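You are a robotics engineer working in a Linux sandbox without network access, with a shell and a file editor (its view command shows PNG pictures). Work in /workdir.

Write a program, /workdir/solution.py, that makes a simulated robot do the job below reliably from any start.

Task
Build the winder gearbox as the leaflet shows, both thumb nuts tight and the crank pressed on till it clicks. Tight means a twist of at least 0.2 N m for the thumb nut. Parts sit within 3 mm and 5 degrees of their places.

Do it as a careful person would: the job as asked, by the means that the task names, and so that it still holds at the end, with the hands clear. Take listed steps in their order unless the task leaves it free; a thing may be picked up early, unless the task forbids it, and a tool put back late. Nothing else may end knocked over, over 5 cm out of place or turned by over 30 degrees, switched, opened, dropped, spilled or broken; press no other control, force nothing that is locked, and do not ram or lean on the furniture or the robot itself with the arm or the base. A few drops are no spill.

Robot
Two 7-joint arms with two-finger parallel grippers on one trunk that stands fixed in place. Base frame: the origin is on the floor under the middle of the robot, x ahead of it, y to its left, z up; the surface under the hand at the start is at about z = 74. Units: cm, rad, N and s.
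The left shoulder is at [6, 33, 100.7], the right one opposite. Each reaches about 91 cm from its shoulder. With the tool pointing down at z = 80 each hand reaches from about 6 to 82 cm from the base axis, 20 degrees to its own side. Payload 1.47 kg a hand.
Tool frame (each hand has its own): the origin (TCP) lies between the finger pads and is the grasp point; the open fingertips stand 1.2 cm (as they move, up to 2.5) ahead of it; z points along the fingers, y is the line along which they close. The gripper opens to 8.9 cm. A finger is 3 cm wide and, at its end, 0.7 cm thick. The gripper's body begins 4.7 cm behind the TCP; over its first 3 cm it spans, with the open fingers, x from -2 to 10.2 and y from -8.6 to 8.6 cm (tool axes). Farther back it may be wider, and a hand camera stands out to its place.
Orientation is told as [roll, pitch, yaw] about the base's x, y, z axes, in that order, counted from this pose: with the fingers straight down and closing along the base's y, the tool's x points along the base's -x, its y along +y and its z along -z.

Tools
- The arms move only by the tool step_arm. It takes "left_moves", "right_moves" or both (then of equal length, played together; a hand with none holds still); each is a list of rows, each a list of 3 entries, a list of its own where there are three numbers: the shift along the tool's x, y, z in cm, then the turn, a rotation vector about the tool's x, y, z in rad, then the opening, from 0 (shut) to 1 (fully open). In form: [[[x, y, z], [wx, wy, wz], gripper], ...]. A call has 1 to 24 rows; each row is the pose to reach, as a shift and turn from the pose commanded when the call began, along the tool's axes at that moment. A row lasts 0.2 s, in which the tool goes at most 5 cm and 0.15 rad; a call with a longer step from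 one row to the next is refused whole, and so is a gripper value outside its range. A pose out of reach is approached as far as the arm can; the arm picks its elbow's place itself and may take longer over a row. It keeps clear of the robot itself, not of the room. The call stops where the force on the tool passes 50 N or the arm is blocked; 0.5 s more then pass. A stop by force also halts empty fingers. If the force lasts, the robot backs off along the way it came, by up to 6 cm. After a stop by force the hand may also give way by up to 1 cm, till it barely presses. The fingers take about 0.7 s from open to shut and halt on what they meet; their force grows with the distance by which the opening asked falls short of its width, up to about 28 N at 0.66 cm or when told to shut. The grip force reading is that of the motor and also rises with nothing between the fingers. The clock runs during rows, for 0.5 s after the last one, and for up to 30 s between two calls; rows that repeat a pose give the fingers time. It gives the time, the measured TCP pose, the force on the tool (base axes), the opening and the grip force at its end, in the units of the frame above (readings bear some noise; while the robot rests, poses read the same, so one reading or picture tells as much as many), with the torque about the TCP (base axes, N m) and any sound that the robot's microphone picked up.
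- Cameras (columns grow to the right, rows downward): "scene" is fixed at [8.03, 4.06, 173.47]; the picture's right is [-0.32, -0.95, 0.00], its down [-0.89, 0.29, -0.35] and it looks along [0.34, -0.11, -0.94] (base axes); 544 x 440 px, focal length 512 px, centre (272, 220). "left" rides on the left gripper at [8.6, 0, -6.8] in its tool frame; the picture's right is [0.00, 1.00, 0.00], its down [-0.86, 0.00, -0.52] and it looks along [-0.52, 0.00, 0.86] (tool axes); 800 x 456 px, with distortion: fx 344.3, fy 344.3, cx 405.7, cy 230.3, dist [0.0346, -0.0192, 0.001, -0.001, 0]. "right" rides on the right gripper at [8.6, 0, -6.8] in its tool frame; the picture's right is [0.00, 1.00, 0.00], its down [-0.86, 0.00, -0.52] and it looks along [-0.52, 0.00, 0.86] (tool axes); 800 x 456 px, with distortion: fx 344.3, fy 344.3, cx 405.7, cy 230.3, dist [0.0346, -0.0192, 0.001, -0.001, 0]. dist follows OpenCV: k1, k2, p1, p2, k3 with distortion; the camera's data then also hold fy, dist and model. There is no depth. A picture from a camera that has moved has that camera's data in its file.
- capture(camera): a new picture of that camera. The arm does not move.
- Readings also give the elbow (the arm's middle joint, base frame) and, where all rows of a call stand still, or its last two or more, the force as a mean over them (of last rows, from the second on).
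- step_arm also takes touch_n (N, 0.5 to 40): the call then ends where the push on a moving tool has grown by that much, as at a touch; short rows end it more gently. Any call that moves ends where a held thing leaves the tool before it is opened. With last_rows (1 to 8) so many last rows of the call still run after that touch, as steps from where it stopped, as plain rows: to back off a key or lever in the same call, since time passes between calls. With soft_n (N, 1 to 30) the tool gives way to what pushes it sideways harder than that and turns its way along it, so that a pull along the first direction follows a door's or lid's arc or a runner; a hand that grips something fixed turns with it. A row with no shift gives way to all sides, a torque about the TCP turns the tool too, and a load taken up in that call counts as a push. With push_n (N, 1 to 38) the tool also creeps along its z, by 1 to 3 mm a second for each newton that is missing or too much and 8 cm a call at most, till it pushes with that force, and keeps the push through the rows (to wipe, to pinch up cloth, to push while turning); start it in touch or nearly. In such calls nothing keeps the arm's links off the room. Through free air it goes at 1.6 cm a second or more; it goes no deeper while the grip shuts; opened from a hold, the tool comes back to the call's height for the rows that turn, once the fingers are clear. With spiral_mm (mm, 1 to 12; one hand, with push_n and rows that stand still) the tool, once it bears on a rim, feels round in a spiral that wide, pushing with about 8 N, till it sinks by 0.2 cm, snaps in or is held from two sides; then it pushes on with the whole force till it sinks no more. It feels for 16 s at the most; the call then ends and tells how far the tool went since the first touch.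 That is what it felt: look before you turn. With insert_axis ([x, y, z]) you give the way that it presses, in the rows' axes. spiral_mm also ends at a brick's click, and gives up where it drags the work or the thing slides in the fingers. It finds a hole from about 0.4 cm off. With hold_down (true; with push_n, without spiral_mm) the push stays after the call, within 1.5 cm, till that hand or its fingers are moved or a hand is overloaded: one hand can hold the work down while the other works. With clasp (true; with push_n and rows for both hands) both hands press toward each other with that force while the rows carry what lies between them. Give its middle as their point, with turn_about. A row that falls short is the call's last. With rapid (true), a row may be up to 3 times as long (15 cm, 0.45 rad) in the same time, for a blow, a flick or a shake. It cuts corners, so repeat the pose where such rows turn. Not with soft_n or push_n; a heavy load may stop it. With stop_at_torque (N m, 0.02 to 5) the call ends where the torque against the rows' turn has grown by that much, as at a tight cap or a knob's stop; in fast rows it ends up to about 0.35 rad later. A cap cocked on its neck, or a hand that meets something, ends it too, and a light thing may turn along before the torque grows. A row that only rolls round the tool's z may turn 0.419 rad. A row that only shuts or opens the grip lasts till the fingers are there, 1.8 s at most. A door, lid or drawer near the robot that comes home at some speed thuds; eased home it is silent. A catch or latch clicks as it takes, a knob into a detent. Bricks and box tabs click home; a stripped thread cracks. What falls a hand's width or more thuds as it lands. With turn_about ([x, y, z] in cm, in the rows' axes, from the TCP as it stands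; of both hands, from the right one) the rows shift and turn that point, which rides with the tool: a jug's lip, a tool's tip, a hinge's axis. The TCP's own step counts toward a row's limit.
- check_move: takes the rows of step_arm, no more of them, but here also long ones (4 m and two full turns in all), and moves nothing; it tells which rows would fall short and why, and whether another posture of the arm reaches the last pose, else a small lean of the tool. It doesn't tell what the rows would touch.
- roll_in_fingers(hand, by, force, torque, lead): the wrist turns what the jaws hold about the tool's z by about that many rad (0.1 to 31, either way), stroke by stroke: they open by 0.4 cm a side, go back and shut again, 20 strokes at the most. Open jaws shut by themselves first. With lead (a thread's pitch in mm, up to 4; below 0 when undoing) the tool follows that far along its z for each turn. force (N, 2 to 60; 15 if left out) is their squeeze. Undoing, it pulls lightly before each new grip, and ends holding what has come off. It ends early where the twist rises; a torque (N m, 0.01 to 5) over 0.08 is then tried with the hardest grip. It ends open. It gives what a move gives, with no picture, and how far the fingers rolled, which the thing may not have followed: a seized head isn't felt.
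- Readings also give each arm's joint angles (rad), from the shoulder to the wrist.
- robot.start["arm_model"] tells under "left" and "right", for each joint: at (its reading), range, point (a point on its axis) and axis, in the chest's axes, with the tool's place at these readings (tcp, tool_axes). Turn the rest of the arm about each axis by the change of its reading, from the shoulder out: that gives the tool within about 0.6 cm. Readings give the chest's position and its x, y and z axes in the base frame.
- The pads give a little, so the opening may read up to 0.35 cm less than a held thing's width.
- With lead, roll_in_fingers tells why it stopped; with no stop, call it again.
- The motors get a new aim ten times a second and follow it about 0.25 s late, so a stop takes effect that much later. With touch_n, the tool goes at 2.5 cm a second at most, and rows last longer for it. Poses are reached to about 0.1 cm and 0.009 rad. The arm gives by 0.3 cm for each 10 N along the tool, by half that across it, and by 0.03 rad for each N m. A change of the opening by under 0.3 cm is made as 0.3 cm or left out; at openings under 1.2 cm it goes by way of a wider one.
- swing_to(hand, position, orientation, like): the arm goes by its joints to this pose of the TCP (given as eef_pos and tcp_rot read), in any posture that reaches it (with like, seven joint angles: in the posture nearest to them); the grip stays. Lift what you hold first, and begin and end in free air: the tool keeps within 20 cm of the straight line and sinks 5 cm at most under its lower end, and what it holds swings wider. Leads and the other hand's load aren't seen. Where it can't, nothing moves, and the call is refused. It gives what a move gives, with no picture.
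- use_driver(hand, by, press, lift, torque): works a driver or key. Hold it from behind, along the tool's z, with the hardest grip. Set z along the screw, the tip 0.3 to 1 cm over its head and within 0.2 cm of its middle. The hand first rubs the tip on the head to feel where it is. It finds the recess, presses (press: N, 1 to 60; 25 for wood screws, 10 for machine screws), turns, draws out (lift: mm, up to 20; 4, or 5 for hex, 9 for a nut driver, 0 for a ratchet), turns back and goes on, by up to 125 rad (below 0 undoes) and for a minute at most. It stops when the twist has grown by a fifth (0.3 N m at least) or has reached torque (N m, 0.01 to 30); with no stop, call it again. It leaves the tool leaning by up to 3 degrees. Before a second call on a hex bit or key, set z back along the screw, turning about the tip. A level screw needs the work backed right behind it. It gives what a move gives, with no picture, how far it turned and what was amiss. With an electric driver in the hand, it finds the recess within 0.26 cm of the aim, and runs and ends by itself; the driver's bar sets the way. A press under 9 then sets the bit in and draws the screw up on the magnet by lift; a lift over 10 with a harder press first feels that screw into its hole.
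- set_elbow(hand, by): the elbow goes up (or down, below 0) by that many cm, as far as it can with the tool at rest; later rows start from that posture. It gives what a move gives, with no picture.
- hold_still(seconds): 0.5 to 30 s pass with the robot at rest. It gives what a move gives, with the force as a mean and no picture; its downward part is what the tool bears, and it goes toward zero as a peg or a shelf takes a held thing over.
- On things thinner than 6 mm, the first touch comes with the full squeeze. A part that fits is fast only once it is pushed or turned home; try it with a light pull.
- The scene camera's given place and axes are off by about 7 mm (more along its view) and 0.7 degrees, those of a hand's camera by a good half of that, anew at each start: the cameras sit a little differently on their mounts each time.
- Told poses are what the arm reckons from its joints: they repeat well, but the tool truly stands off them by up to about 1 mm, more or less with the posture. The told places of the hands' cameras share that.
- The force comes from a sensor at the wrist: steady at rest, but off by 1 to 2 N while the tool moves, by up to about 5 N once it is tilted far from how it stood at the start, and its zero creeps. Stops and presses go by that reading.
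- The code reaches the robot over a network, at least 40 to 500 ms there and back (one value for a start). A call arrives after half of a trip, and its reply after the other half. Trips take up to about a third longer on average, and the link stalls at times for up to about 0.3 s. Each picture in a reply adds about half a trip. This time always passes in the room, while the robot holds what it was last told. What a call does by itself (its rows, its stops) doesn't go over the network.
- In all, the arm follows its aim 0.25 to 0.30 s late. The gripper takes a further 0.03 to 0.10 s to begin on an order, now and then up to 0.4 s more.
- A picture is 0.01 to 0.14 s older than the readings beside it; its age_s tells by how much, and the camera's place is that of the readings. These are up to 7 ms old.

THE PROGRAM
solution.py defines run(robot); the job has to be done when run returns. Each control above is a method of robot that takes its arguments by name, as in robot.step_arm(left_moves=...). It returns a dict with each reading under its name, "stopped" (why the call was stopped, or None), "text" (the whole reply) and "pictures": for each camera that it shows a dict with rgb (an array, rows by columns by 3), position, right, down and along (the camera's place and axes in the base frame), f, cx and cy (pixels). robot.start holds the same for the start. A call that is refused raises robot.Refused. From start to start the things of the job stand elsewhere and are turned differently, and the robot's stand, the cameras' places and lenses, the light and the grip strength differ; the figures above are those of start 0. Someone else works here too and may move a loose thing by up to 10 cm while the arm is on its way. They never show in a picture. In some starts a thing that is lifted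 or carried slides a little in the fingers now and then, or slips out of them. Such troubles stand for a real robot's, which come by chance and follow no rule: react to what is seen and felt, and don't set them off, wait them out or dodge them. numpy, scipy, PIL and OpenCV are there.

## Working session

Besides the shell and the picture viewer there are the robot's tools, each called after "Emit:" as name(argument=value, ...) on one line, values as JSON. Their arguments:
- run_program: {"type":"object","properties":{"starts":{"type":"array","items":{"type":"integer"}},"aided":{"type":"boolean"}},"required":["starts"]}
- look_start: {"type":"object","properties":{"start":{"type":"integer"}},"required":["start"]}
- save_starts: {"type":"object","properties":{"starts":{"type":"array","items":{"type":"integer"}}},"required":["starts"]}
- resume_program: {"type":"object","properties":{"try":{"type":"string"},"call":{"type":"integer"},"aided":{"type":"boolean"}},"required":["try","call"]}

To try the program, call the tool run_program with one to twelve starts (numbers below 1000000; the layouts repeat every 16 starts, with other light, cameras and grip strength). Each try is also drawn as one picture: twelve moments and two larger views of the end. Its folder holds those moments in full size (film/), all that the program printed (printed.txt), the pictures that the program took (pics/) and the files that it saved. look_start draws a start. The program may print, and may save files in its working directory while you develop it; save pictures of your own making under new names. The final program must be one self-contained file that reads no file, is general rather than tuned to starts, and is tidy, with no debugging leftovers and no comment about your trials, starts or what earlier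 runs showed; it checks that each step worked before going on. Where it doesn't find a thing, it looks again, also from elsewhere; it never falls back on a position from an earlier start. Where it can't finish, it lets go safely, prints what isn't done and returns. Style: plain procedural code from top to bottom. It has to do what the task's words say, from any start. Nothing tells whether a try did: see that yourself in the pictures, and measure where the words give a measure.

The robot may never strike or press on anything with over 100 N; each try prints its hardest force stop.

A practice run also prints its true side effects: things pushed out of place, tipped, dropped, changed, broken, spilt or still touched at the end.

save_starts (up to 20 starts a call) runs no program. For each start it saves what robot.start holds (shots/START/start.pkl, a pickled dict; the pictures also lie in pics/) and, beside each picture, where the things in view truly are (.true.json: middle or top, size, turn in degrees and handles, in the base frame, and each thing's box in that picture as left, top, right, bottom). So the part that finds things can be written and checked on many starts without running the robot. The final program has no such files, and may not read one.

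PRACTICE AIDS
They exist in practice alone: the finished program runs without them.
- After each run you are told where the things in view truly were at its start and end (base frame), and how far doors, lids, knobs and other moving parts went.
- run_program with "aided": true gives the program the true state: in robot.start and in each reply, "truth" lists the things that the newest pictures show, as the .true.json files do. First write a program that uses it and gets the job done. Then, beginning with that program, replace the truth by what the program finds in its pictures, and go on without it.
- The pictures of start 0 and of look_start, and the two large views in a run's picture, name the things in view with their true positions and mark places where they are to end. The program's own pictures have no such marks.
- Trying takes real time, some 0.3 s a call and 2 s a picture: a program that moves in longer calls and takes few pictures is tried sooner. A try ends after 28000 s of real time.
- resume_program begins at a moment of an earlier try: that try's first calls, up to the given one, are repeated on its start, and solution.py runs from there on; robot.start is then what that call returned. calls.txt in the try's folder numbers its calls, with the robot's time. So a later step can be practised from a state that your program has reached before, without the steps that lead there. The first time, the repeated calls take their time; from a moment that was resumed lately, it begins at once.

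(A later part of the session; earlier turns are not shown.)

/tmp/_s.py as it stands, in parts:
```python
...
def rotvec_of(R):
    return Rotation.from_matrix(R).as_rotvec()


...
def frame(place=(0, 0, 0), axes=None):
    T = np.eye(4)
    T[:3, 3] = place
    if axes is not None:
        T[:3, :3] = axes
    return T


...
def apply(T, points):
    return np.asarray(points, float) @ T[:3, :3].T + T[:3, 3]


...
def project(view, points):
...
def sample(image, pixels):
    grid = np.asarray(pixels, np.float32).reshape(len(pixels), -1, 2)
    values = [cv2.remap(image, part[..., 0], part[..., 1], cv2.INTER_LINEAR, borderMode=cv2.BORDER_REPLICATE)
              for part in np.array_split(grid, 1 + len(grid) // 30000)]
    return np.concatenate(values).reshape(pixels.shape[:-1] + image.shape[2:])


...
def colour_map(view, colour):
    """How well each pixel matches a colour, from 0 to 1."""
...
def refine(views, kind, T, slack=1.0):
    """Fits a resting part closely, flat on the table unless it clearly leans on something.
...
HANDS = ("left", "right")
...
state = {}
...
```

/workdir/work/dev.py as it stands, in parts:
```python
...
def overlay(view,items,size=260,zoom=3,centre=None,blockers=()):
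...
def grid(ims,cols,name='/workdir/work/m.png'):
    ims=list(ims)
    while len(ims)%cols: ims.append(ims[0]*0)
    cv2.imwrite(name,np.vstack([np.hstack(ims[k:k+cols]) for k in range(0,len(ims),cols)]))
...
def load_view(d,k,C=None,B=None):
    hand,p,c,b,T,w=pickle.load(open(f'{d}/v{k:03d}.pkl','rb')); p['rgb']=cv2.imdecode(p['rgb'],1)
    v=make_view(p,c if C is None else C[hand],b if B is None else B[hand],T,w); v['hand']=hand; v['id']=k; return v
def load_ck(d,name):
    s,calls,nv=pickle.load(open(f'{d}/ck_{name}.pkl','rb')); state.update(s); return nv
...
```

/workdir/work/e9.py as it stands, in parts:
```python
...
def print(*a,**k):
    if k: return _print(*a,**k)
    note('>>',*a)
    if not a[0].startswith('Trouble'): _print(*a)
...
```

Emit:
run_program(starts=[44,45,46,47,48,51,54,55,57,59,60,61])

```text
start 44: the program ran to its end; ended at 1070 s after 489 calls; force stops 0; side effects: none; picture: runs/036_start44/film.png
truly, at the start (base frame, cm): crank gear middle [66.9, 24.3, 78.2], turned -58.0 degrees; double gear middle [72.5, 12.1, 77.0], turned -38.0 degrees; spool pinion middle [73.5, -5.5, 77.0], turned 124.0 degrees; ball bearing middle [54.7, -6.1, 74.4], turned 158.0 degrees; ball bearing middle [66.0, -28.8, 74.4], turned 16.0 degrees; ball bearing middle [53.0, -35.2, 74.4], turned -121.0 degrees; ball bearing middle [74.6, 2.6, 74.4], turned -163.0 degrees; ball bearing middle [73.9, -30.5, 74.4], turned -63.0 degrees; ball bearing middle [74.6, -16.8, 74.4], turned 90.0 degrees; bearing plate middle [53.7, 19.9, 74.4], turned 93.0 degrees; spacer tube middle [59.8, 24.3, 76.3], turned -107.0 degrees; spacer tube middle [73.2, 23.6, 76.0], turned 117.0 degrees; thumb nut middle [43.5, -22.8, 74.6], turned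 -153.0 degrees; thumb nut middle [55.7, -23.5, 74.6], turned -145.0 degrees; crank middle [45.4, 13.6, 74.9], turned 25.0 degrees; gearbox base middle [63.5, -7.0, 77.8], turned -90.0 degrees
truly, at the end (base frame, cm): crank gear middle [63.6, -3.2, 79.3], turned 136.0 degrees; double gear middle [63.6, -6.8, 78.3], turned -32.0 degrees; spool pinion middle [63.6, -10.4, 78.3], turned -30.0 degrees; ball bearing middle [63.6, -10.4, 75.9], turned 104.0 degrees; ball bearing middle [63.6, -3.3, 75.9], turned -165.0 degrees; ball bearing middle [63.6, -6.8, 80.8], turned -106.0 degrees; ball bearing middle [63.6, -3.2, 80.8], turned 45.0 degrees; ball bearing middle [63.6, -10.4, 80.8], turned 117.0 degrees; bearing plate middle [63.6, -6.8, 80.4], turned 90.0 degrees; spacer tube middle [63.5, -15.0, 78.0], turned 27.0 degrees; spacer tube middle [63.6, 1.4, 78.0], turned -140.0 degrees; thumb nut middle [63.6, 1.4, 81.5], turned 132.0 degrees; thumb nut middle [63.5, -15.0, 81.5], turned 10.0 degrees; crank middle [63.6, -5.2, 84.3], turned -90.0 degrees; brown mailer right inner wall middle [54.5, 44.9, 74.1], turned to 0.0 degrees (shut 90.0, open 0.0); brown mailer right wall top middle [54.5, 48.0, 74.1], turned to 0.0 degrees (shut 90.0, open 0.0)
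truly, parts that move: brown mailer right front ear turns from 90 (shut) to 0 (open) degrees: -0 at the start, -0 to -0 on the way, -0 at the end; brown mailer right inner wall turns from 90 (shut) to 0 (open) degrees: 0 at the start, 0 to 0 on the way, 0 at the end; brown mailer right wall top turns from 90 (shut) to 0 (open) degrees: 0 at the start, 0 to 0 on the way, 0 at the end
The gearbox is built: both thumb nuts are tight and the crank has clicked.

start 45: the program ran to its end; ended at 1037 s after 458 calls; force stops 0; side effects: none; picture: runs/036_start45/film.png
truly, at the start (base frame, cm): crank gear middle [36.6, -9.0, 77.9], turned -35.0 degrees; double gear middle [73.1, 13.5, 77.0], turned -24.0 degrees; spool pinion middle [41.8, 23.6, 75.1], turned -144.0 degrees; ball bearing middle [55.1, -30.0, 74.4], turned 56.0 degrees; ball bearing middle [63.8, -34.0, 74.4], turned -172.0 degrees; ball bearing middle [50.4, -41.3, 74.4], turned -119.0 degrees; ball bearing middle [45.8, -34.3, 74.4], turned 44.0 degrees; ball bearing middle [44.3, -7.9, 74.4], turned -111.0 degrees; ball bearing middle [73.6, -42.3, 74.4], turned 71.0 degrees; bearing plate middle [37.9, 15.8, 74.4], turned -90.0 degrees; spacer tube middle [39.5, 0.4, 76.0], turned -155.0 degrees; spacer tube middle [43.4, 16.4, 76.0], turned -130.0 degrees; thumb nut middle [41.6, -18.7, 74.6], turned -150.0 degrees; thumb nut middle [33.5, -24.0, 74.6], turned -91.0 degrees; crank middle [70.0, 26.6, 74.9], turned 139.0 degrees; gear holder middle [54.3, 14.1, 74.7], turned -90.0 degrees
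truly, at the end (base frame, cm): crank gear middle [53.6, -8.4, 79.3], turned -66.0 degrees; double gear middle [53.7, -12.0, 78.3], turned -78.0 degrees; spool pinion middle [53.7, -15.6, 78.3], turned -114.0 degrees; ball bearing middle [53.7, -15.6, 80.8], turned 49.0 degrees; ball bearing middle [53.7, -12.0, 80.8], turned -105.0 degrees; ball bearing middle [53.6, -8.4, 75.9], turned -135.0 degrees; ball bearing middle [53.7, -15.6, 75.9], turned 16.0 degrees; ball bearing middle [53.7, -8.4, 80.8], turned 106.0 degrees; bearing plate middle [53.6, -12.0, 80.4], turned -90.0 degrees; spacer tube middle [53.7, -20.2, 78.0], turned -19.0 degrees; spacer tube middle [53.6, -3.8, 78.0], turned 80.0 degrees; thumb nut middle [53.7, -20.2, 81.5], turned -10.0 degrees; thumb nut middle [53.6, -3.8, 81.5], turned 152.0 degrees; crank middle [53.7, -10.4, 84.3], turned -89.0 degrees; brown mailer right inner wall middle [44.5, 39.8, 74.1], turned to 0.0 degrees (shut 90.0, open 0.0); brown mailer right wall top middle [44.5, 43.0, 74.1], turned to 0.0 degrees (shut 90.0, open 0.0)
truly, parts that move: brown mailer right front ear turns from 90 (shut) to 0 (open) degrees: -0 at the start, -0 to -0 on the way, -0 at the end; brown mailer right wall top turns from 90 (shut) to 0 (open) degrees: 0 at the start, 0 to 0 on the way, 0 at the end; brown mailer right inner wall turns from 90 (shut) to 0 (open) degrees: 0 at the start, 0 to 0 on the way, 0 at the end
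The gearbox is built: both thumb nuts are tight and the crank has clicked.

start 46: the program ran to its end; ended at 1101 s after 418 calls; force stops 0; side effects: none; picture: runs/036_start46/film.png
truly, at the start (base frame, cm): crank gear middle [34.9, 20.2, 77.9], turned 19.0 degrees; double gear middle [66.6, 19.0, 77.0], turned 167.0 degrees; spool pinion middle [54.0, 6.8, 77.3], turned -35.0 degrees; ball bearing middle [41.0, -13.7, 74.4], turned -53.0 degrees; ball bearing middle [61.5, -42.9, 74.4], turned -19.0 degrees; ball bearing middle [43.4, -20.3, 74.4], turned 82.0 degrees; ball bearing middle [42.7, -53.9, 74.4], turned -137.0 degrees; ball bearing middle [59.0, -33.6, 74.4], turned 4.0 degrees; ball bearing middle [47.0, -38.5, 74.4], turned 100.0 degrees; bearing plate middle [42.4, 1.9, 74.4], turned -90.0 degrees; spacer tube middle [46.5, 18.1, 76.0], turned 121.0 degrees; spacer tube middle [61.3, -13.1, 76.0], turned 138.0 degrees; thumb nut middle [44.5, -30.1, 74.6], turned 21.0 degrees; thumb nut middle [34.5, -35.4, 74.6], turned -33.0 degrees; crank middle [34.8, -6.7, 74.9], turned 64.0 degrees; gear holder middle [55.4, 8.2, 74.7], turned -94.0 degrees
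truly, at the end (base frame, cm): crank gear middle [53.4, -13.5, 79.3], turned -128.0 degrees; double gear middle [53.3, -17.1, 78.4], turned -169.0 degrees; spool pinion middle [53.4, -20.7, 78.3], turned 101.0 degrees; ball bearing middle [53.4, -17.1, 80.8], turned -6.0 degrees; ball bearing middle [53.3, -20.7, 75.9], turned 47.0 degrees; ball bearing middle [53.4, -13.5, 80.8], turned 104.0 degrees; ball bearing middle [53.4, -13.4, 75.9], turned -165.0 degrees; ball bearing middle [53.4, -20.7, 80.8], turned -79.0 degrees; bearing plate middle [53.4, -17.1, 80.4], turned -91.0 degrees; spacer tube middle [53.5, -8.9, 78.0], turned -29.0 degrees; spacer tube middle [53.3, -25.3, 78.0], turned -133.0 degrees; thumb nut middle [53.3, -25.3, 81.5], turned -170.0 degrees; thumb nut middle [53.5, -8.9, 81.5], turned -119.0 degrees; crank middle [53.4, -15.6, 84.3], turned -91.0 degrees; brown mailer right front ear middle [35.6, 41.8, 74.1], turned to -0.0 degrees (shut 90.0, open 0.0); brown mailer right outer wall middle [44.5, 41.2, 74.1], turned to 0.0 degrees (shut 90.0, open 0.0)
truly, parts that move: brown mailer right front ear turns from 90 (shut) to 0 (open) degrees: -0 at the start, -0 to -0 on the way, -0 at the end; brown mailer right outer wall turns from 90 (shut) to 0 (open) degrees: 0 at the start, 0 to 0 on the way, 0 at the end; brown mailer right inner wall turns from 90 (shut) to 0 (open) degrees: 0 at the start, 0 to 0 on the way, 0 at the end
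The gearbox is built: both thumb nuts are tight and the crank has clicked.

start 47: the program ran to its end; ended at 2337 s after 1156 calls; force stops 0; side effects: none; picture: runs/036_start47/film.png
truly, at the start (base frame, cm): crank gear middle [43.3, 9.5, 77.9], turned 83.0 degrees; double gear middle [55.5, 29.0, 77.0], turned 178.0 degrees; spool pinion middle [75.5, 29.1, 77.0], turned -167.0 degrees; ball bearing middle [55.5, -30.6, 74.4], turned 5.0 degrees; ball bearing middle [57.1, -23.3, 74.4], turned -119.0 degrees; ball bearing middle [60.3, -43.0, 74.4], turned -72.0 degrees; ball bearing middle [50.7, -17.6, 74.4], turned -57.0 degrees; ball bearing middle [74.4, -43.0, 74.4], turned -124.0 degrees; ball bearing middle [63.2, -30.3, 74.4], turned -130.0 degrees; bearing plate middle [52.9, 15.2, 74.4], turned -90.0 degrees; spacer tube middle [84.8, 15.4, 76.0], turned -95.0 degrees; spacer tube middle [73.3, 2.5, 76.0], turned 38.0 degrees; thumb nut middle [55.3, -40.8, 74.6], turned -15.0 degrees; thumb nut middle [70.0, -33.7, 74.6], turned 0.0 degrees; crank middle [51.1, -6.0, 74.9], turned 74.0 degrees; gear holder middle [64.3, 17.9, 74.7], turned -90.0 degrees
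truly, at the end (base frame, cm): crank gear middle [43.3, 9.5, 77.9], turned 83.0 degrees; double gear middle [55.5, 29.0, 77.0], turned 178.0 degrees; spool pinion middle [63.5, -10.6, 78.3], turned 164.0 degrees; ball bearing middle [55.5, -30.6, 74.4], turned 5.0 degrees; ball bearing middle [63.5, -7.0, 75.9], turned -120.0 degrees; ball bearing middle [60.3, -43.0, 74.4], turned -72.0 degrees; ball bearing middle [63.5, -10.6, 75.9], turned -78.0 degrees; ball bearing middle [63.5, -3.4, 75.9], turned 46.0 degrees; bearing plate middle [52.9, 15.2, 74.4], turned -90.0 degrees; spacer tube middle [84.8, 15.4, 76.0], turned -95.0 degrees; spacer tube middle [73.3, 2.5, 76.0], turned 38.0 degrees; thumb nut middle [55.3, -40.8, 74.6], turned -15.0 degrees; thumb nut middle [70.0, -33.7, 74.6], turned 0.0 degrees; crank middle [51.1, -6.0, 74.9], turned 74.0 degrees; brown mailer right inner wall middle [54.5, 44.8, 74.1], turned to 0.0 degrees (shut 90.0, open 0.0); brown mailer right wall top middle [54.5, 48.0, 74.1], turned to 0.0 degrees (shut 90.0, open 0.0)
truly, parts that move: brown mailer right front ear turns from 90 (shut) to 0 (open) degrees: -0 at the start, -0 to -0 on the way, -0 at the end; brown mailer right inner wall turns from 90 (shut) to 0 (open) degrees: 0 at the start, 0 to 0 on the way, 0 at the end; brown mailer right wall top turns from 90 (shut) to 0 (open) degrees: 0 at the start, 0 to 0 on the way, 0 at the end
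Not fitted: double gear, crank gear, spacer, spacer, plate, bearing, bearing, bearing, thumb nut, thumb nut, crank.

start 48: the program ran to its end; ended at 1027 s after 454 calls; force stops 0; side effects: none; picture: runs/036_start48/film.png
truly, at the start (base frame, cm): crank gear middle [67.8, 23.0, 77.9], turned 9.0 degrees; double gear middle [48.2, 28.7, 77.0], turned 162.0 degrees; spool pinion middle [47.5, 18.3, 77.3], turned -5.0 degrees; ball bearing middle [32.3, -27.7, 74.4], turned 153.0 degrees; ball bearing middle [38.7, -14.9, 74.4], turned 76.0 degrees; ball bearing middle [32.0, -36.5, 74.4], turned 152.0 degrees; ball bearing middle [45.0, -31.0, 74.4], turned 55.0 degrees; ball bearing middle [52.0, -26.3, 74.4], turned -136.0 degrees; ball bearing middle [57.6, -9.4, 74.4], turned -50.0 degrees; bearing plate middle [37.5, 12.0, 74.4], turned -92.0 degrees; spacer tube middle [37.5, -6.1, 76.0], turned 173.0 degrees; spacer tube middle [57.5, 12.8, 76.0], turned 134.0 degrees; thumb nut middle [28.1, -6.1, 74.6], turned -164.0 degrees; thumb nut middle [47.9, -43.2, 74.6], turned -137.0 degrees; crank middle [32.7, 27.9, 74.9], turned -94.0 degrees; gear holder middle [47.3, 16.4, 74.7], turned -87.0 degrees
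truly, at the end (base frame, cm): crank gear middle [48.6, -3.4, 79.3], turned -154.0 degrees; double gear middle [48.7, -7.0, 78.3], turned 158.0 degrees; spool pinion middle [48.7, -10.6, 78.3], turned 45.0 degrees; ball bearing middle [48.7, -10.6, 80.8], turned -25.0 degrees; ball bearing middle [48.7, -7.0, 75.9], turned 135.0 degrees; ball bearing middle [48.7, -7.0, 80.8], turned -178.0 degrees; ball bearing middle [48.6, -3.4, 80.8], turned -74.0 degrees; ball bearing middle [48.6, -3.4, 75.9], turned -160.0 degrees; ball bearing middle [48.6, -10.6, 75.9], turned -107.0 degrees; bearing plate middle [48.6, -7.0, 80.4], turned -90.0 degrees; spacer tube middle [48.7, -15.2, 78.0], turned -52.0 degrees; thumb nut middle [48.6, -15.2, 81.5], turned 67.0 degrees; thumb nut middle [48.6, 1.2, 81.5], turned -60.0 degrees; crank middle [48.7, -5.4, 84.3], turned -90.0 degrees; brown mailer right inner wall middle [39.5, 44.8, 74.1], turned to 0.0 degrees (shut 90.0, open 0.0); red bracket middle [44.0, 36.2, 75.0], turned -98.0 degrees
truly, parts that move: brown mailer right inner wall turns from 90 (shut) to 0 (open) degrees: 0 at the start, 0 to 0 on the way, 0 at the end
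The gearbox is built: both thumb nuts are tight and the crank has clicked.

start 51: the program ran to its end; ended at 1132 s after 469 calls; force stops 0; side effects: none; picture: runs/036_start51/film.png
truly, at the start (base frame, cm): crank gear middle [55.7, 22.0, 78.2], turned 23.0 degrees; double gear middle [47.2, -10.1, 77.0], turned -170.0 degrees; spool pinion middle [44.7, 23.0, 77.0], turned -168.0 degrees; ball bearing middle [50.3, -23.6, 74.4], turned -36.0 degrees; ball bearing middle [63.0, -21.4, 74.4], turned 175.0 degrees; ball bearing middle [55.4, -34.5, 74.4], turned 64.0 degrees; ball bearing middle [43.7, -22.4, 74.4], turned -2.0 degrees; ball bearing middle [73.8, -34.3, 74.4], turned -84.0 degrees; ball bearing middle [60.8, -32.8, 74.4], turned 64.0 degrees; bearing plate middle [44.4, 9.3, 74.4], turned -78.0 degrees; spacer tube middle [72.7, 20.9, 76.0], turned -50.0 degrees; spacer tube middle [59.3, 34.1, 76.0], turned 82.0 degrees; thumb nut middle [71.6, -5.7, 74.6], turned 51.0 degrees; thumb nut middle [45.8, -33.3, 74.6], turned -127.0 degrees; crank middle [45.9, 30.6, 74.9], turned -92.0 degrees; gear holder middle [60.2, 15.8, 74.7], turned -88.0 degrees
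truly, at the end (base frame, cm): crank gear middle [58.6, -3.5, 79.3], turned -142.0 degrees; double gear middle [58.6, -7.1, 78.3], turned 160.0 degrees; spool pinion middle [58.6, -10.7, 78.3], turned 43.0 degrees; ball bearing middle [58.6, -7.1, 75.9], turned -44.0 degrees; ball bearing middle [58.6, -10.7, 75.9], turned 165.0 degrees; ball bearing middle [58.6, -7.1, 80.8], turned 75.0 degrees; ball bearing middle [58.6, -3.4, 75.9], turned -126.0 degrees; ball bearing middle [58.6, -3.5, 80.8], turned 105.0 degrees; ball bearing middle [58.6, -10.7, 80.8], turned -104.0 degrees; bearing plate middle [58.6, -7.1, 80.4], turned -90.0 degrees; spacer tube middle [58.5, -15.3, 78.0], turned 85.0 degrees; spacer tube middle [58.6, 1.1, 78.0], turned -98.0 degrees; thumb nut middle [58.5, -15.3, 81.5], turned 115.0 degrees; thumb nut middle [58.6, 1.1, 81.5], turned 148.0 degrees; crank middle [58.6, -5.6, 84.3], turned -91.0 degrees; brown mailer right front ear middle [40.6, 51.8, 74.1], turned to -0.0 degrees (shut 90.0, open 0.0)
truly, parts that move: brown mailer right front ear turns from 90 (shut) to 0 (open) degrees: -0 at the start, -0 to -0 on the way, -0 at the end; brown mailer right inner wall turns from 90 (shut) to 0 (open) degrees: 0 at the start, 0 to 0 on the way, 0 at the end
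The gearbox is built: both thumb nuts are tight and the crank has clicked.

start 54: the program ran to its end; ended at 1170 s after 546 calls; force stops 0; side effects: none; picture: runs/036_start54/film.png
truly, at the start (base frame, cm): crank gear middle [66.5, 11.5, 78.2], turned -142.0 degrees; double gear middle [54.3, 21.6, 77.0], turned -13.0 degrees; spool pinion middle [88.9, 18.1, 77.0], turned -157.0 degrees; ball bearing middle [64.9, -34.5, 74.4], turned -46.0 degrees; ball bearing middle [58.1, -36.4, 74.4], turned 11.0 degrees; ball bearing middle [76.7, -39.7, 74.4], turned -104.0 degrees; ball bearing middle [58.1, 2.2, 74.4], turned -178.0 degrees; ball bearing middle [79.8, -5.3, 74.4], turned 157.0 degrees; ball bearing middle [79.8, -24.0, 74.4], turned 28.0 degrees; bearing plate middle [51.8, -13.1, 74.4], turned 125.0 degrees; spacer tube middle [52.3, 1.4, 76.0], turned -48.0 degrees; spacer tube middle [66.6, 30.9, 76.0], turned -179.0 degrees; thumb nut middle [61.9, -26.6, 74.6], turned -167.0 degrees; thumb nut middle [79.4, -15.9, 74.6], turned -9.0 degrees; crank middle [54.8, 12.2, 74.9], turned 147.0 degrees; gear holder middle [70.0, 16.4, 74.7], turned -98.0 degrees
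truly, at the end (base frame, cm): crank gear middle [68.7, -3.4, 79.3], turned 147.0 degrees; double gear middle [68.7, -6.9, 78.3], turned -84.0 degrees; spool pinion middle [68.7, -10.6, 78.3], turned -103.0 degrees; ball bearing middle [68.7, -3.3, 75.9], turned -160.0 degrees; ball bearing middle [68.7, -3.4, 80.8], turned 45.0 degrees; ball bearing middle [68.7, -10.6, 75.9], turned 135.0 degrees; ball bearing middle [68.7, -10.6, 80.8], turned -9.0 degrees; ball bearing middle [68.7, -6.9, 80.8], turned -3.0 degrees; bearing plate middle [68.7, -6.9, 80.4], turned 90.0 degrees; spacer tube middle [68.7, -15.2, 78.0], turned 104.0 degrees; spacer tube middle [68.7, 1.2, 78.0], turned 0.0 degrees; thumb nut middle [68.6, -15.2, 81.5], turned 4.0 degrees; thumb nut middle [68.6, 1.2, 81.5], turned -2.0 degrees; crank middle [68.7, -5.4, 84.3], turned -89.0 degrees; brown mailer right inner wall middle [59.5, 44.9, 74.1], turned to 0.0 degrees (shut 90.0, open 0.0); red bracket middle [64.0, 36.2, 75.0], turned -98.0 degrees
truly, parts that move: brown mailer right front ear turns from 90 (shut) to 0 (open) degrees: -0 at the start, -0 to -0 on the way, -0 at the end; brown mailer right inner wall turns from 90 (shut) to 0 (open) degrees: 0 at the start, 0 to 0 on the way, 0 at the end
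The gearbox is built: both thumb nuts are tight and the crank has clicked.

start 55: the program ran to its end; ended at 1248 s after 600 calls; force stops 0; side effects: none; picture: runs/036_start55/film.png
truly, at the start (base frame, cm): crank gear middle [76.3, 16.9, 78.2], turned 136.0 degrees; double gear middle [53.7, -8.3, 77.0], turned -172.0 degrees; spool pinion middle [78.8, -5.6, 77.0], turned 74.0 degrees; ball bearing middle [63.9, -29.2, 74.4], turned 156.0 degrees; ball bearing middle [89.2, -37.8, 74.4], turned -65.0 degrees; ball bearing middle [60.4, -3.9, 74.4], turned -88.0 degrees; ball bearing middle [70.6, -28.9, 74.4], turned -172.0 degrees; ball bearing middle [65.7, -46.1, 74.4], turned -73.0 degrees; ball bearing middle [79.4, -11.4, 74.4], turned 44.0 degrees; bearing plate middle [56.4, 18.3, 74.4], turned -129.0 degrees; spacer tube middle [57.0, -27.7, 76.0], turned 21.0 degrees; spacer tube middle [68.8, 13.1, 76.3], turned 155.0 degrees; thumb nut middle [72.1, -47.2, 74.6], turned 169.0 degrees; thumb nut middle [72.1, -34.1, 74.6], turned 95.0 degrees; crank middle [53.4, 4.2, 74.9], turned 63.0 degrees
truly, at the end (base frame, cm): crank gear middle [68.4, -8.4, 79.3], turned 88.0 degrees; double gear middle [68.5, -12.0, 78.3], turned 156.0 degrees; spool pinion middle [68.4, -15.7, 78.3], turned -20.0 degrees; ball bearing middle [68.4, -8.4, 75.9], turned -26.0 degrees; ball bearing middle [68.5, -8.4, 80.8], turned 173.0 degrees; ball bearing middle [68.4, -15.7, 75.9], turned 15.0 degrees; ball bearing middle [68.4, -15.7, 80.8], turned -45.0 degrees; ball bearing middle [68.5, -12.1, 80.8], turned 75.0 degrees; bearing plate middle [68.5, -12.1, 80.4], turned -90.0 degrees; spacer tube middle [68.4, -20.3, 78.0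], turned -159.0 degrees; spacer tube middle [68.5, -3.9, 78.0], turned 125.0 degrees; thumb nut middle [68.4, -3.9, 81.5], turned -111.0 degrees; thumb nut middle [68.4, -20.3, 81.5], turned -98.0 degrees; crank middle [68.5, -10.5, 84.3], turned -89.0 degrees; brown mailer right front ear middle [50.6, 46.8, 74.1], turned to -0.0 degrees (shut 90.0, open 0.0); brown mailer front wall middle [50.5, 59.0, 74.1], turned to 0.0 degrees (shut 90.0, open 0.0)
truly, parts that move: brown mailer right front ear turns from 90 (shut) to 0 (open) degrees: -0 at the start, -0 to -0 on the way, -0 at the end; brown mailer front wall turns from 90 (shut) to 0 (open) degrees: 0 at the start, 0 to 0 on the way, 0 at the end
The gearbox is built: both thumb nuts are tight and the crank has clicked.

start 57: the program ran to its end; ended at 1060 s after 489 calls; force stops 0; side effects: none; picture: runs/036_start57/film.png
truly, at the start (base frame, cm): crank gear middle [60.9, 33.6, 77.9], turned -70.0 degrees; double gear middle [43.1, -6.0, 77.0], turned -126.0 degrees; spool pinion middle [62.9, 8.9, 77.0], turned -93.0 degrees; ball bearing middle [47.2, -27.9, 74.4], turned 175.0 degrees; ball bearing middle [44.4, -13.3, 74.4], turned -5.0 degrees; ball bearing middle [53.2, -26.8, 74.4], turned -59.0 degrees; ball bearing middle [64.7, -11.8, 74.4], turned -14.0 degrees; ball bearing middle [60.6, -22.7, 74.4], turned -141.0 degrees; ball bearing middle [36.7, -25.9, 74.4], turned 154.0 degrees; bearing plate middle [42.5, 10.5, 74.4], turned 96.0 degrees; spacer tube middle [34.1, 5.3, 76.0], turned -82.0 degrees; spacer tube middle [62.3, -7.4, 76.0], turned -43.0 degrees; thumb nut middle [34.0, -12.3, 74.6], turned -73.0 degrees; thumb nut middle [70.6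, -43.7, 74.6], turned 137.0 degrees; crank middle [42.6, 29.0, 74.9], turned -88.0 degrees; gearbox base middle [53.5, -7.0, 77.8], turned -90.0 degrees
truly, at the end (base frame, cm): crank gear middle [53.5, -3.4, 79.3], turned -147.0 degrees; double gear middle [53.5, -7.1, 78.3], turned -159.0 degrees; spool pinion middle [53.6, -10.7, 78.3], turned -98.0 degrees; ball bearing middle [53.5, -7.0, 80.8], turned 171.0 degrees; ball bearing middle [53.5, -10.7, 75.9], turned -46.0 degrees; ball bearing middle [53.6, -10.7, 80.8], turned 105.0 degrees; ball bearing middle [53.5, -7.0, 75.9], turned -25.0 degrees; ball bearing middle [53.5, -3.4, 75.9], turned 45.0 degrees; ball bearing middle [53.5, -3.4, 80.8], turned -15.0 degrees; bearing plate middle [53.5, -7.0, 80.4], turned 90.0 degrees; spacer tube middle [53.5, 1.2, 78.0], turned 143.0 degrees; spacer tube middle [53.5, -15.2, 78.0], turned 123.0 degrees; thumb nut middle [53.5, -15.2, 81.5], turned -24.0 degrees; thumb nut middle [53.5, 1.2, 81.5], turned -161.0 degrees; crank middle [53.5, -5.5, 84.3], turned -90.0 degrees; brown mailer right front ear middle [35.6, 51.8, 74.1], turned to -0.0 degrees (shut 90.0, open 0.0)
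truly, parts that move: brown mailer right front ear turns from 90 (shut) to 0 (open) degrees: -0 at the start, -0 to -0 on the way, -0 at the end; brown mailer right inner wall turns from 90 (shut) to 0 (open) degrees: 0 at the start, 0 to 0 on the way, 0 at the end; brown mailer right wall top turns from 90 (shut) to 0 (open) degrees: 0 at the start, 0 to 0 on the way, 0 at the end
The gearbox is built: both thumb nuts are tight and the crank has clicked.

start 59: the program ran to its end; ended at 1057 s after 498 calls; force stops 0; side effects: none; picture: runs/036_start59/film.png
truly, at the start (base frame, cm): crank gear middle [86.3, 21.2, 77.9], turned -180.0 degrees; double gear middle [57.5, 20.2, 77.3], turned 135.0 degrees; spool pinion middle [70.5, 20.3, 75.1], turned 111.0 degrees; ball bearing middle [64.3, -31.3, 74.4], turned 95.0 degrees; ball bearing middle [42.8, -14.1, 74.4], turned -52.0 degrees; ball bearing middle [71.6, -15.1, 74.4], turned -161.0 degrees; ball bearing middle [47.4, -26.3, 74.4], turned -85.0 degrees; ball bearing middle [66.5, -41.9, 74.4], turned -177.0 degrees; ball bearing middle [69.7, -28.1, 74.4], turned -107.0 degrees; bearing plate middle [49.5, -3.2, 74.4], turned 86.0 degrees; spacer tube middle [72.6, 25.4, 76.0], turned -54.0 degrees; spacer tube middle [71.2, 5.0, 76.0], turned -115.0 degrees; thumb nut middle [66.2, -22.2, 74.6], turned -72.0 degrees; thumb nut middle [54.1, -30.0, 74.6], turned 22.0 degrees; crank middle [48.6, 30.0, 74.9], turned 132.0 degrees; gear holder middle [60.3, 18.7, 74.7], turned -103.0 degrees
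truly, at the end (base frame, cm): crank gear middle [63.5, -3.3, 79.3], turned 147.0 degrees; double gear middle [63.6, -6.9, 78.3], turned 127.0 degrees; spool pinion middle [63.6, -10.6, 78.4], turned 164.0 degrees; ball bearing middle [63.5, -3.3, 75.9], turned 94.0 degrees; ball bearing middle [63.6, -10.6, 75.9], turned 128.0 degrees; ball bearing middle [63.6, -10.5, 80.8], turned 74.0 degrees; ball bearing middle [63.6, -3.3, 80.8], turned 38.0 degrees; ball bearing middle [63.6, -6.9, 80.8], turned -96.0 degrees; bearing plate middle [63.6, -6.9, 80.4], turned 90.0 degrees; spacer tube middle [63.5, 1.3, 78.0], turned 141.0 degrees; spacer tube middle [63.6, -15.2, 78.0], turned -39.0 degrees; thumb nut middle [63.6, -15.1, 81.5], turned 94.0 degrees; thumb nut middle [63.5, 1.3, 81.5], turned -81.0 degrees; crank middle [63.6, -5.3, 84.3], turned -89.0 degrees; brown mailer right front ear middle [45.6, 51.8, 74.1], turned to -0.0 degrees (shut 90.0, open 0.0); brown mailer right inner wall middle [54.5, 44.9, 74.1], turned to 0.0 degrees (shut 90.0, open 0.0)
truly, parts that move: brown mailer right front ear turns from 90 (shut) to 0 (open) degrees: -0 at the start, -0 to -0 on the way, -0 at the end; brown mailer right inner wall turns from 90 (shut) to 0 (open) degrees: 0 at the start, 0 to 0 on the way, 0 at the end
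The gearbox is built: both thumb nuts are tight and the crank has clicked.

start 60: the program ran to its end; ended at 1095 s after 480 calls; force stops 0; side effects: none; picture: runs/036_start60/film.png
truly, at the start (base frame, cm): crank gear middle [66.9, 24.3, 78.2], turned -58.0 degrees; double gear middle [72.5, 12.1, 77.0], turned -38.0 degrees; spool pinion middle [73.5, -5.5, 77.0], turned 124.0 degrees; ball bearing middle [54.7, -6.2, 74.4], turned 158.0 degrees; ball bearing middle [66.0, -28.8, 74.4], turned 16.0 degrees; ball bearing middle [53.0, -35.2, 74.4], turned -122.0 degrees; ball bearing middle [74.6, 2.6, 74.4], turned -164.0 degrees; ball bearing middle [73.9, -30.5, 74.4], turned -63.0 degrees; ball bearing middle [74.6, -16.9, 74.4], turned 90.0 degrees; bearing plate middle [53.7, 19.9, 74.4], turned 93.0 degrees; spacer tube middle [59.8, 24.3, 76.3], turned -107.0 degrees; spacer tube middle [73.2, 23.6, 76.0], turned 117.0 degrees; thumb nut middle [43.5, -22.8, 74.6], turned -153.0 degrees; thumb nut middle [55.7, -23.5, 74.6], turned -145.0 degrees; crank middle [45.4, 13.6, 74.9], turned 24.0 degrees; gearbox base middle [63.5, -7.0, 77.8], turned -90.0 degrees
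truly, at the end (base frame, cm): crank gear middle [63.5, -3.4, 79.3], turned 141.0 degrees; double gear middle [63.5, -7.0, 78.3], turned -15.0 degrees; spool pinion middle [63.5, -10.7, 78.3], turned -58.0 degrees; ball bearing middle [63.5, -10.7, 75.9], turned 104.0 degrees; ball bearing middle [63.5, -3.4, 75.9], turned -165.0 degrees; ball bearing middle [63.5, -7.0, 80.8], turned -106.0 degrees; ball bearing middle [63.5, -3.4, 80.8], turned -105.0 degrees; ball bearing middle [63.5, -10.7, 80.8], turned 117.0 degrees; bearing plate middle [63.5, -7.0, 80.4], turned 90.0 degrees; spacer tube middle [63.5, -15.3, 78.0], turned -37.0 degrees; spacer tube middle [63.5, 1.1, 78.0], turned -49.0 degrees; thumb nut middle [63.5, 1.2, 81.5], turned -162.0 degrees; thumb nut middle [63.5, -15.2, 81.5], turned 6.0 degrees; crank middle [63.5, -5.4, 84.3], turned -90.0 degrees; red bracket middle [59.0, 36.2, 75.0], turned -98.0 degrees
truly, parts that move: brown mailer right front ear turns from 90 (shut) to 0 (open) degrees: -0 at the start, -0 to -0 on the way, -0 at the end
The gearbox is built: both thumb nuts are tight and the crank has clicked.

start 61: the program ran to its end; ended at 1012 s after 448 calls; force stops 0; side effects: none; picture: runs/036_start61/film.png
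truly, at the start (base frame, cm): crank gear middle [36.6, -9.0, 77.9], turned -35.0 degrees; double gear middle [73.2, 13.5, 77.0], turned -24.0 degrees; spool pinion middle [41.8, 23.6, 75.1], turned -144.0 degrees; ball bearing middle [55.0, -30.0, 74.4], turned 56.0 degrees; ball bearing middle [63.8, -34.0, 74.4], turned -172.0 degrees; ball bearing middle [50.4, -41.3, 74.4], turned -119.0 degrees; ball bearing middle [45.8, -34.3, 74.4], turned 44.0 degrees; ball bearing middle [44.3, -7.9, 74.4], turned -111.0 degrees; ball bearing middle [73.6, -42.3, 74.4], turned 71.0 degrees; bearing plate middle [37.9, 15.8, 74.4], turned -90.0 degrees; spacer tube middle [39.5, 0.4, 76.0], turned -155.0 degrees; spacer tube middle [43.4, 16.4, 76.0], turned -130.0 degrees; thumb nut middle [41.6, -18.7, 74.6], turned -150.0 degrees; thumb nut middle [33.4, -24.0, 74.6], turned -92.0 degrees; crank middle [70.0, 26.6, 74.9], turned 139.0 degrees; gear holder middle [54.3, 14.1, 74.7], turned -91.0 degrees
truly, at the end (base frame, cm): crank gear middle [53.5, -8.4, 79.3], turned -160.0 degrees; double gear middle [53.5, -12.0, 78.3], turned -12.0 degrees; spool pinion middle [53.5, -15.7, 78.3], turned -158.0 degrees; ball bearing middle [53.5, -15.7, 80.8], turned 47.0 degrees; ball bearing middle [53.5, -12.0, 80.8], turned -105.0 degrees; ball bearing middle [53.5, -8.4, 75.9], turned -135.0 degrees; ball bearing middle [53.5, -15.6, 75.9], turned -165.0 degrees; ball bearing middle [53.5, -8.4, 80.8], turned 135.0 degrees; bearing plate middle [53.5, -12.0, 80.4], turned -90.0 degrees; spacer tube middle [53.4, -20.2, 78.0], turned -20.0 degrees; spacer tube middle [53.5, -3.8, 78.0], turned 79.0 degrees; thumb nut middle [53.4, -20.2, 81.5], turned -14.0 degrees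; thumb nut middle [53.5, -3.8, 81.5], turned 168.0 degrees; crank middle [53.5, -10.5, 84.3], turned -90.0 degrees; brown mailer right front ear middle [35.6, 46.8, 74.1], turned to -0.0 degrees (shut 90.0, open 0.0); brown mailer right inner wall middle [44.5, 39.8, 74.1], turned to 0.0 degrees (shut 90.0, open 0.0)
truly, parts that move: brown mailer right front ear turns from 90 (shut) to 0 (open) degrees: -0 at the start, -0 to -0 on the way, -0 at the end; brown mailer right wall top turns from 90 (shut) to 0 (open) degrees: 0 at the start, 0 to 0 on the way, 0 at the end; brown mailer right inner wall turns from 90 (shut) to 0 (open) degrees: 0 at the start, 0 to 0 on the way, 0 at the end
The gearbox is built: both thumb nuts are tight and the crank has clicked.
```

```bash
cd /workdir; for d in runs/036_*; do echo $d; grep -E "^>> Tr|^>> While|CPU|CRASH" $d/log.txt | uniq -c; done; grep -E "^    [a-z]|candidates double|CHECKPOINT|PICK" runs/036_start47/log.txt | grep -v " fit " | cut -c1-220 | head -50
```

```text
runs/036_start44
      1 >> Trouble: the spacer has slipped out of the fingers.
      1 >> Trouble: the bearing has slipped out of the fingers.
      1 >> Trouble: the right hand has no clear way.
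      1 CPU 84.577791461
runs/036_start45
      1 CPU 52.637822829
runs/036_start46
      1 CPU 54.71458508
runs/036_start47
      1 >> Trouble: the spool pinion has slipped out of the fingers.
      3 >> Trouble: the double gear is not where it was.
      2 >> Trouble: no double gear is to be had.
      1 >> Trouble: the double gear is not where it was.
      6 >> Trouble: no double gear is to be had.
      1 CPU 598.129820108
runs/036_start48
      1 CPU 61.276007307
runs/036_start51
      1 >> Trouble: the crank gear does not go in.
      1 CPU 58.873506071
runs/036_start54
      1 >> Trouble: the right hand has no clear way.
      1 CPU 85.839755354
runs/036_start55
      1 >> Trouble: the spacer is not where it was.
      1 CPU 133.1927706
runs/036_start57
      1 >> Trouble: the crank gear has slipped out of the fingers.
      1 >> Trouble: the thumb nut has slipped out of the fingers.
      1 CPU 62.597705202
runs/036_start59
      1 >> Trouble: the bearing is not where it was.
      1 >> Trouble: the double gear has slipped out of the fingers.
      1 >> Trouble: the right hand has no clear way.
      1 CPU 62.24541177
runs/036_start60
      1 >> Trouble: the bearing is not where it was.
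      1 >> Trouble: the thumb nut has slipped out of the fingers.
      1 CPU 77.572104612
runs/036_start61
      1 >> Trouble: the bearing has slipped out of the fingers.
      1 CPU 49.93807583
   candidates double gear [5, 6, 7, 8, 9, 10, 11, 12, 1, 2, 3, 4, 13, 14, 15, 16] [(0.52, 55.8, 29.2, 76.7, 1.0), (0.28, 55.2, 27.1, 76.6, 0.88), (0.2, 49.1, 18.4, 75.6, -0.48)]
   candidates double gear [5, 6, 7, 8, 9, 10, 11, 12, 1, 2, 3, 4, 13, 14, 15, 16] [(0.52, 55.8, 29.2, 76.7, 1.0), (0.48, 55.6, 29.1, 76.8, 1.0), (0.28, 55.2, 27.1, 76.6, 0.88)]
   candidates double gear [17, 18, 19] []
   candidates double gear [20, 21, 22] []
   candidates double gear [23, 24, 25] []
   candidates double gear [26, 27, 28] [(0.76, 55.6, 28.9, 76.8, 1.0)]
    plate (array([52.898, 15.329, 74.45 ]), 0)
    double gear (array([55.509, 28.928, 77.163]), 0)
    crank gear (array([43.308,  9.621, 78.116]), 0)
    crank (array([51.126, -5.983, 74.907]), 90)
    spool pinion (array([75.641, 29.621, 77.041]), 0)
    bearing (array([ 50.657, -17.539,  74.4  ]), 0)
    bearing (array([ 57.134, -23.269,  74.4  ]), 0)
    bearing (array([ 55.542, -30.513,  74.4  ]), 0)
    bearing (array([ 60.264, -42.951,  74.4  ]), 0)
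    bearing (array([ 74.371, -42.935,  74.4  ]), 0)
    bearing (array([ 63.198, -30.316,  74.4  ]), 0)
    thumb nut (array([ 70.03 , -33.679,  74.6  ]), 0)
    thumb nut (array([ 55.357, -40.696,  74.6  ]), 0)
    spacer (array([73.29 ,  2.546, 76.076]), 0)
    spacer (array([84.936, 15.774, 76.135]), 0)
CHECKPOINT 0 call 63
CHECKPOINT 1 call 84
CHECKPOINT 2 call 106
CHECKPOINT 3 call 128
PICK spool pinion [75.641 29.621 74.016] [-0.  0.  1.] 0.0 left put down (0, 0, 3.2) 15.4 -1.57 [-0. -0.  0.]
CHECKPOINT 4 call 176
   candidates double gear [47, 48, 49] [(0.32, 56.0, 28.7, 77.0, 0.93), (0.16, 75.5, 34.4, 76.3, -0.46)]
   candidates double gear [47, 48, 49, 50, 51, 52] [(0.58, 55.7, 29.1, 76.7, 1.0), (0.52, 55.7, 29.1, 76.7, 1.0)]
   candidates double gear [54, 55, 56] [(0.27, 55.9, 28.8, 76.4, 1.0)]
   candidates double gear [54, 55, 56, 57, 58, 59] [(0.47, 55.7, 29.1, 76.6, 1.0), (0.39, 55.7, 29.1, 76.7, 1.0)]
   candidates double gear [54, 55, 56, 57, 58, 59, 60, 61, 62] [(0.39, 74.1, -26.1, 76.4, -0.42), (0.38, 55.7, 29.0, 76.8, 1.0), (0.36, 72.9, -23.9, 77.3, 0.83)]
   candidates double gear [63, 64, 65, 66, 67, 68, 69, 70] [(0.34, 55.6, 29.3, 76.7, 1.0), (0.28, 64.3, 45.3, 76.5, -0.43), (0.25, 65.8, 47.8, 76.4, 0.91)]
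   candidates double gear [71, 72, 73] []
   candidates double gear [74, 75, 76] []
   candidates double gear [77, 78, 79] []
   candidates double gear [80, 81, 82] [(0.59, 55.6, 29.3, 76.7, 1.0)]
   candidates double gear [84, 85, 86] [(0.3, 43.1, 4.1, 76.7, -0.52), (0.18, 76.0, 34.5, 76.1, -0.41)]
   candidates double gear [84, 85, 86, 87, 88, 89] [(0.42, 55.8, 29.1, 76.6, 1.0), (0.08, 55.6, 29.0, 75.8, -0.48)]
   candidates double gear [84, 85, 86, 87, 88, 89, 90, 91, 92] [(0.39, 55.7, 29.1, 76.8, 1.0), (0.04, 55.8, 28.9, 75.8, -0.47)]
   candidates double gear [93, 94, 95, 96, 97, 98, 99, 100] [(0.29, 55.8, 29.2, 76.8, 1.0), (0.28, 64.6, 45.1, 76.5, -0.42), (0.27, 86.8, 63.0, 75.9, -0.38)]
   candidates double gear [101, 102, 103] []
   candidates double gear [104, 105, 106] []
   candidates double gear [107, 108, 109] []
   candidates double gear [110, 111, 112] [(0.54, 55.5, 29.2, 76.7, 1.0)]
   candidates double gear [113, 114, 115] []
   candidates double gear [116, 117, 118] []
   candidates double gear [119, 120, 121] [(0.24, 47.0, -15.3, 76.0, -0.52), (0.24, 40.5, -14.9, 76.7, -0.46), (0.21, 51.0, -24.2, 76.8, 0.85)]
   candidates double gear [122, 123, 124] [(0.18, 61.9, 42.9, 78.8, -0.73)]
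   candidates double gear [125, 126, 127] []
```

```bash
cd /workdir && cat > work/t9.py <<'EOF'
exec(open('/workdir/work/dev.py').read())
d='/workdir/runs/036_start47'; nv=load_ck(d,'0')
for h in HANDS: print(h,state['correction'][h][:3,3],rotvec_of(state['correction'][h][:3,:3]),state['base by'][h][:3,3],state['balance'][h])
T=frame((55.5,29.0,74.0))
ims=[]
for k in (5,26,27,28,50,53):
    v=load_view(d,k,state['correction'],state['balance']); T2,s=refine([v],'double gear',T,0.4); print(k,v['hand'],s,T2[:3,3])
    ims.append(overlay(v,[('double gear',T2)],size=160,zoom=2.5))
    colour_map(v,'teal'); px=project(v,apply(T,[[1.8,0,2.2],[-1.8,0,2.2],[0,1.8,2.2],[0,-1.8,2.2],[6,0,0],[-6,0,0],[0,6,0]])); print(np.array([sample(m,px[None])[0] for m in v['maps']['hsv']]).round(2))
grid(ims,3)
EOF
python work/t9.py
```

```text
left [-0.236  0.12   0.277] [ 0.     0.006 -0.004] [63.68  -6.884 74.   ] [0.991 1.07  1.176]
right [-0.54   0.028 -0.761] [ 0.    -0.003  0.007] [63.527 -6.935 74.   ] [0.97  0.966 0.954]
5 left 0.29591836734693877 [55.7   29.284 74.003]
[[191.6  192.88 190.78 190.57 160.41 165.63 164.46]
 [  0.77   0.67   0.81   0.73   0.32   0.33   0.32]
 [  0.5    0.56   0.63   0.42   0.43   0.48   0.44]]
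26 right 0.8253968253968254 [55.46  29.075 74.026]
[[184.05 185.85 183.07 183.61 144.99 149.31 184.47]
 [  0.13   0.18   0.61   0.79   0.11   0.14   0.6 ]
 [  0.84   0.76   0.24   0.26   0.62   0.58   0.18]]
27 right 0.8290598290598291 [55.556 29.201 74.004]
[[184.76 185.59 185.13 182.97 150.1  147.61 186.32]
 [  0.34   0.2    0.6    0.71   0.11   0.11   0.29]
 [  0.61   0.73   0.26   0.33   0.55   0.58   0.54]]
28 right 0.0 [55.5 29.  74. ]
[[141.05  58.29 144.41 143.09  21.95 135.88 146.24]
 [  0.28   0.1    0.28   0.3    0.1    0.05   0.29]
 [  0.31   0.05   0.36   0.34   0.32   0.06   0.36]]
50 right 0.9285714285714286 [55.619 29.13  74.   ]
[[183.25 183.95 184.86 183.18 140.26 145.91 143.77]
 [  0.58   0.5    0.61   0.64   0.23   0.19   0.19]
 [  0.46   0.57   0.5    0.44   0.48   0.49   0.48]]
53 left 0.21910112359550563 [55.747 29.099 74.032]
[[192.35 191.57 192.09 192.87 166.02 167.01 168.06]
 [  0.61   0.7    0.7    0.68   0.3    0.33   0.28]
 [  0.59   0.71   0.69   0.6    0.51   0.5    0.47]]
```

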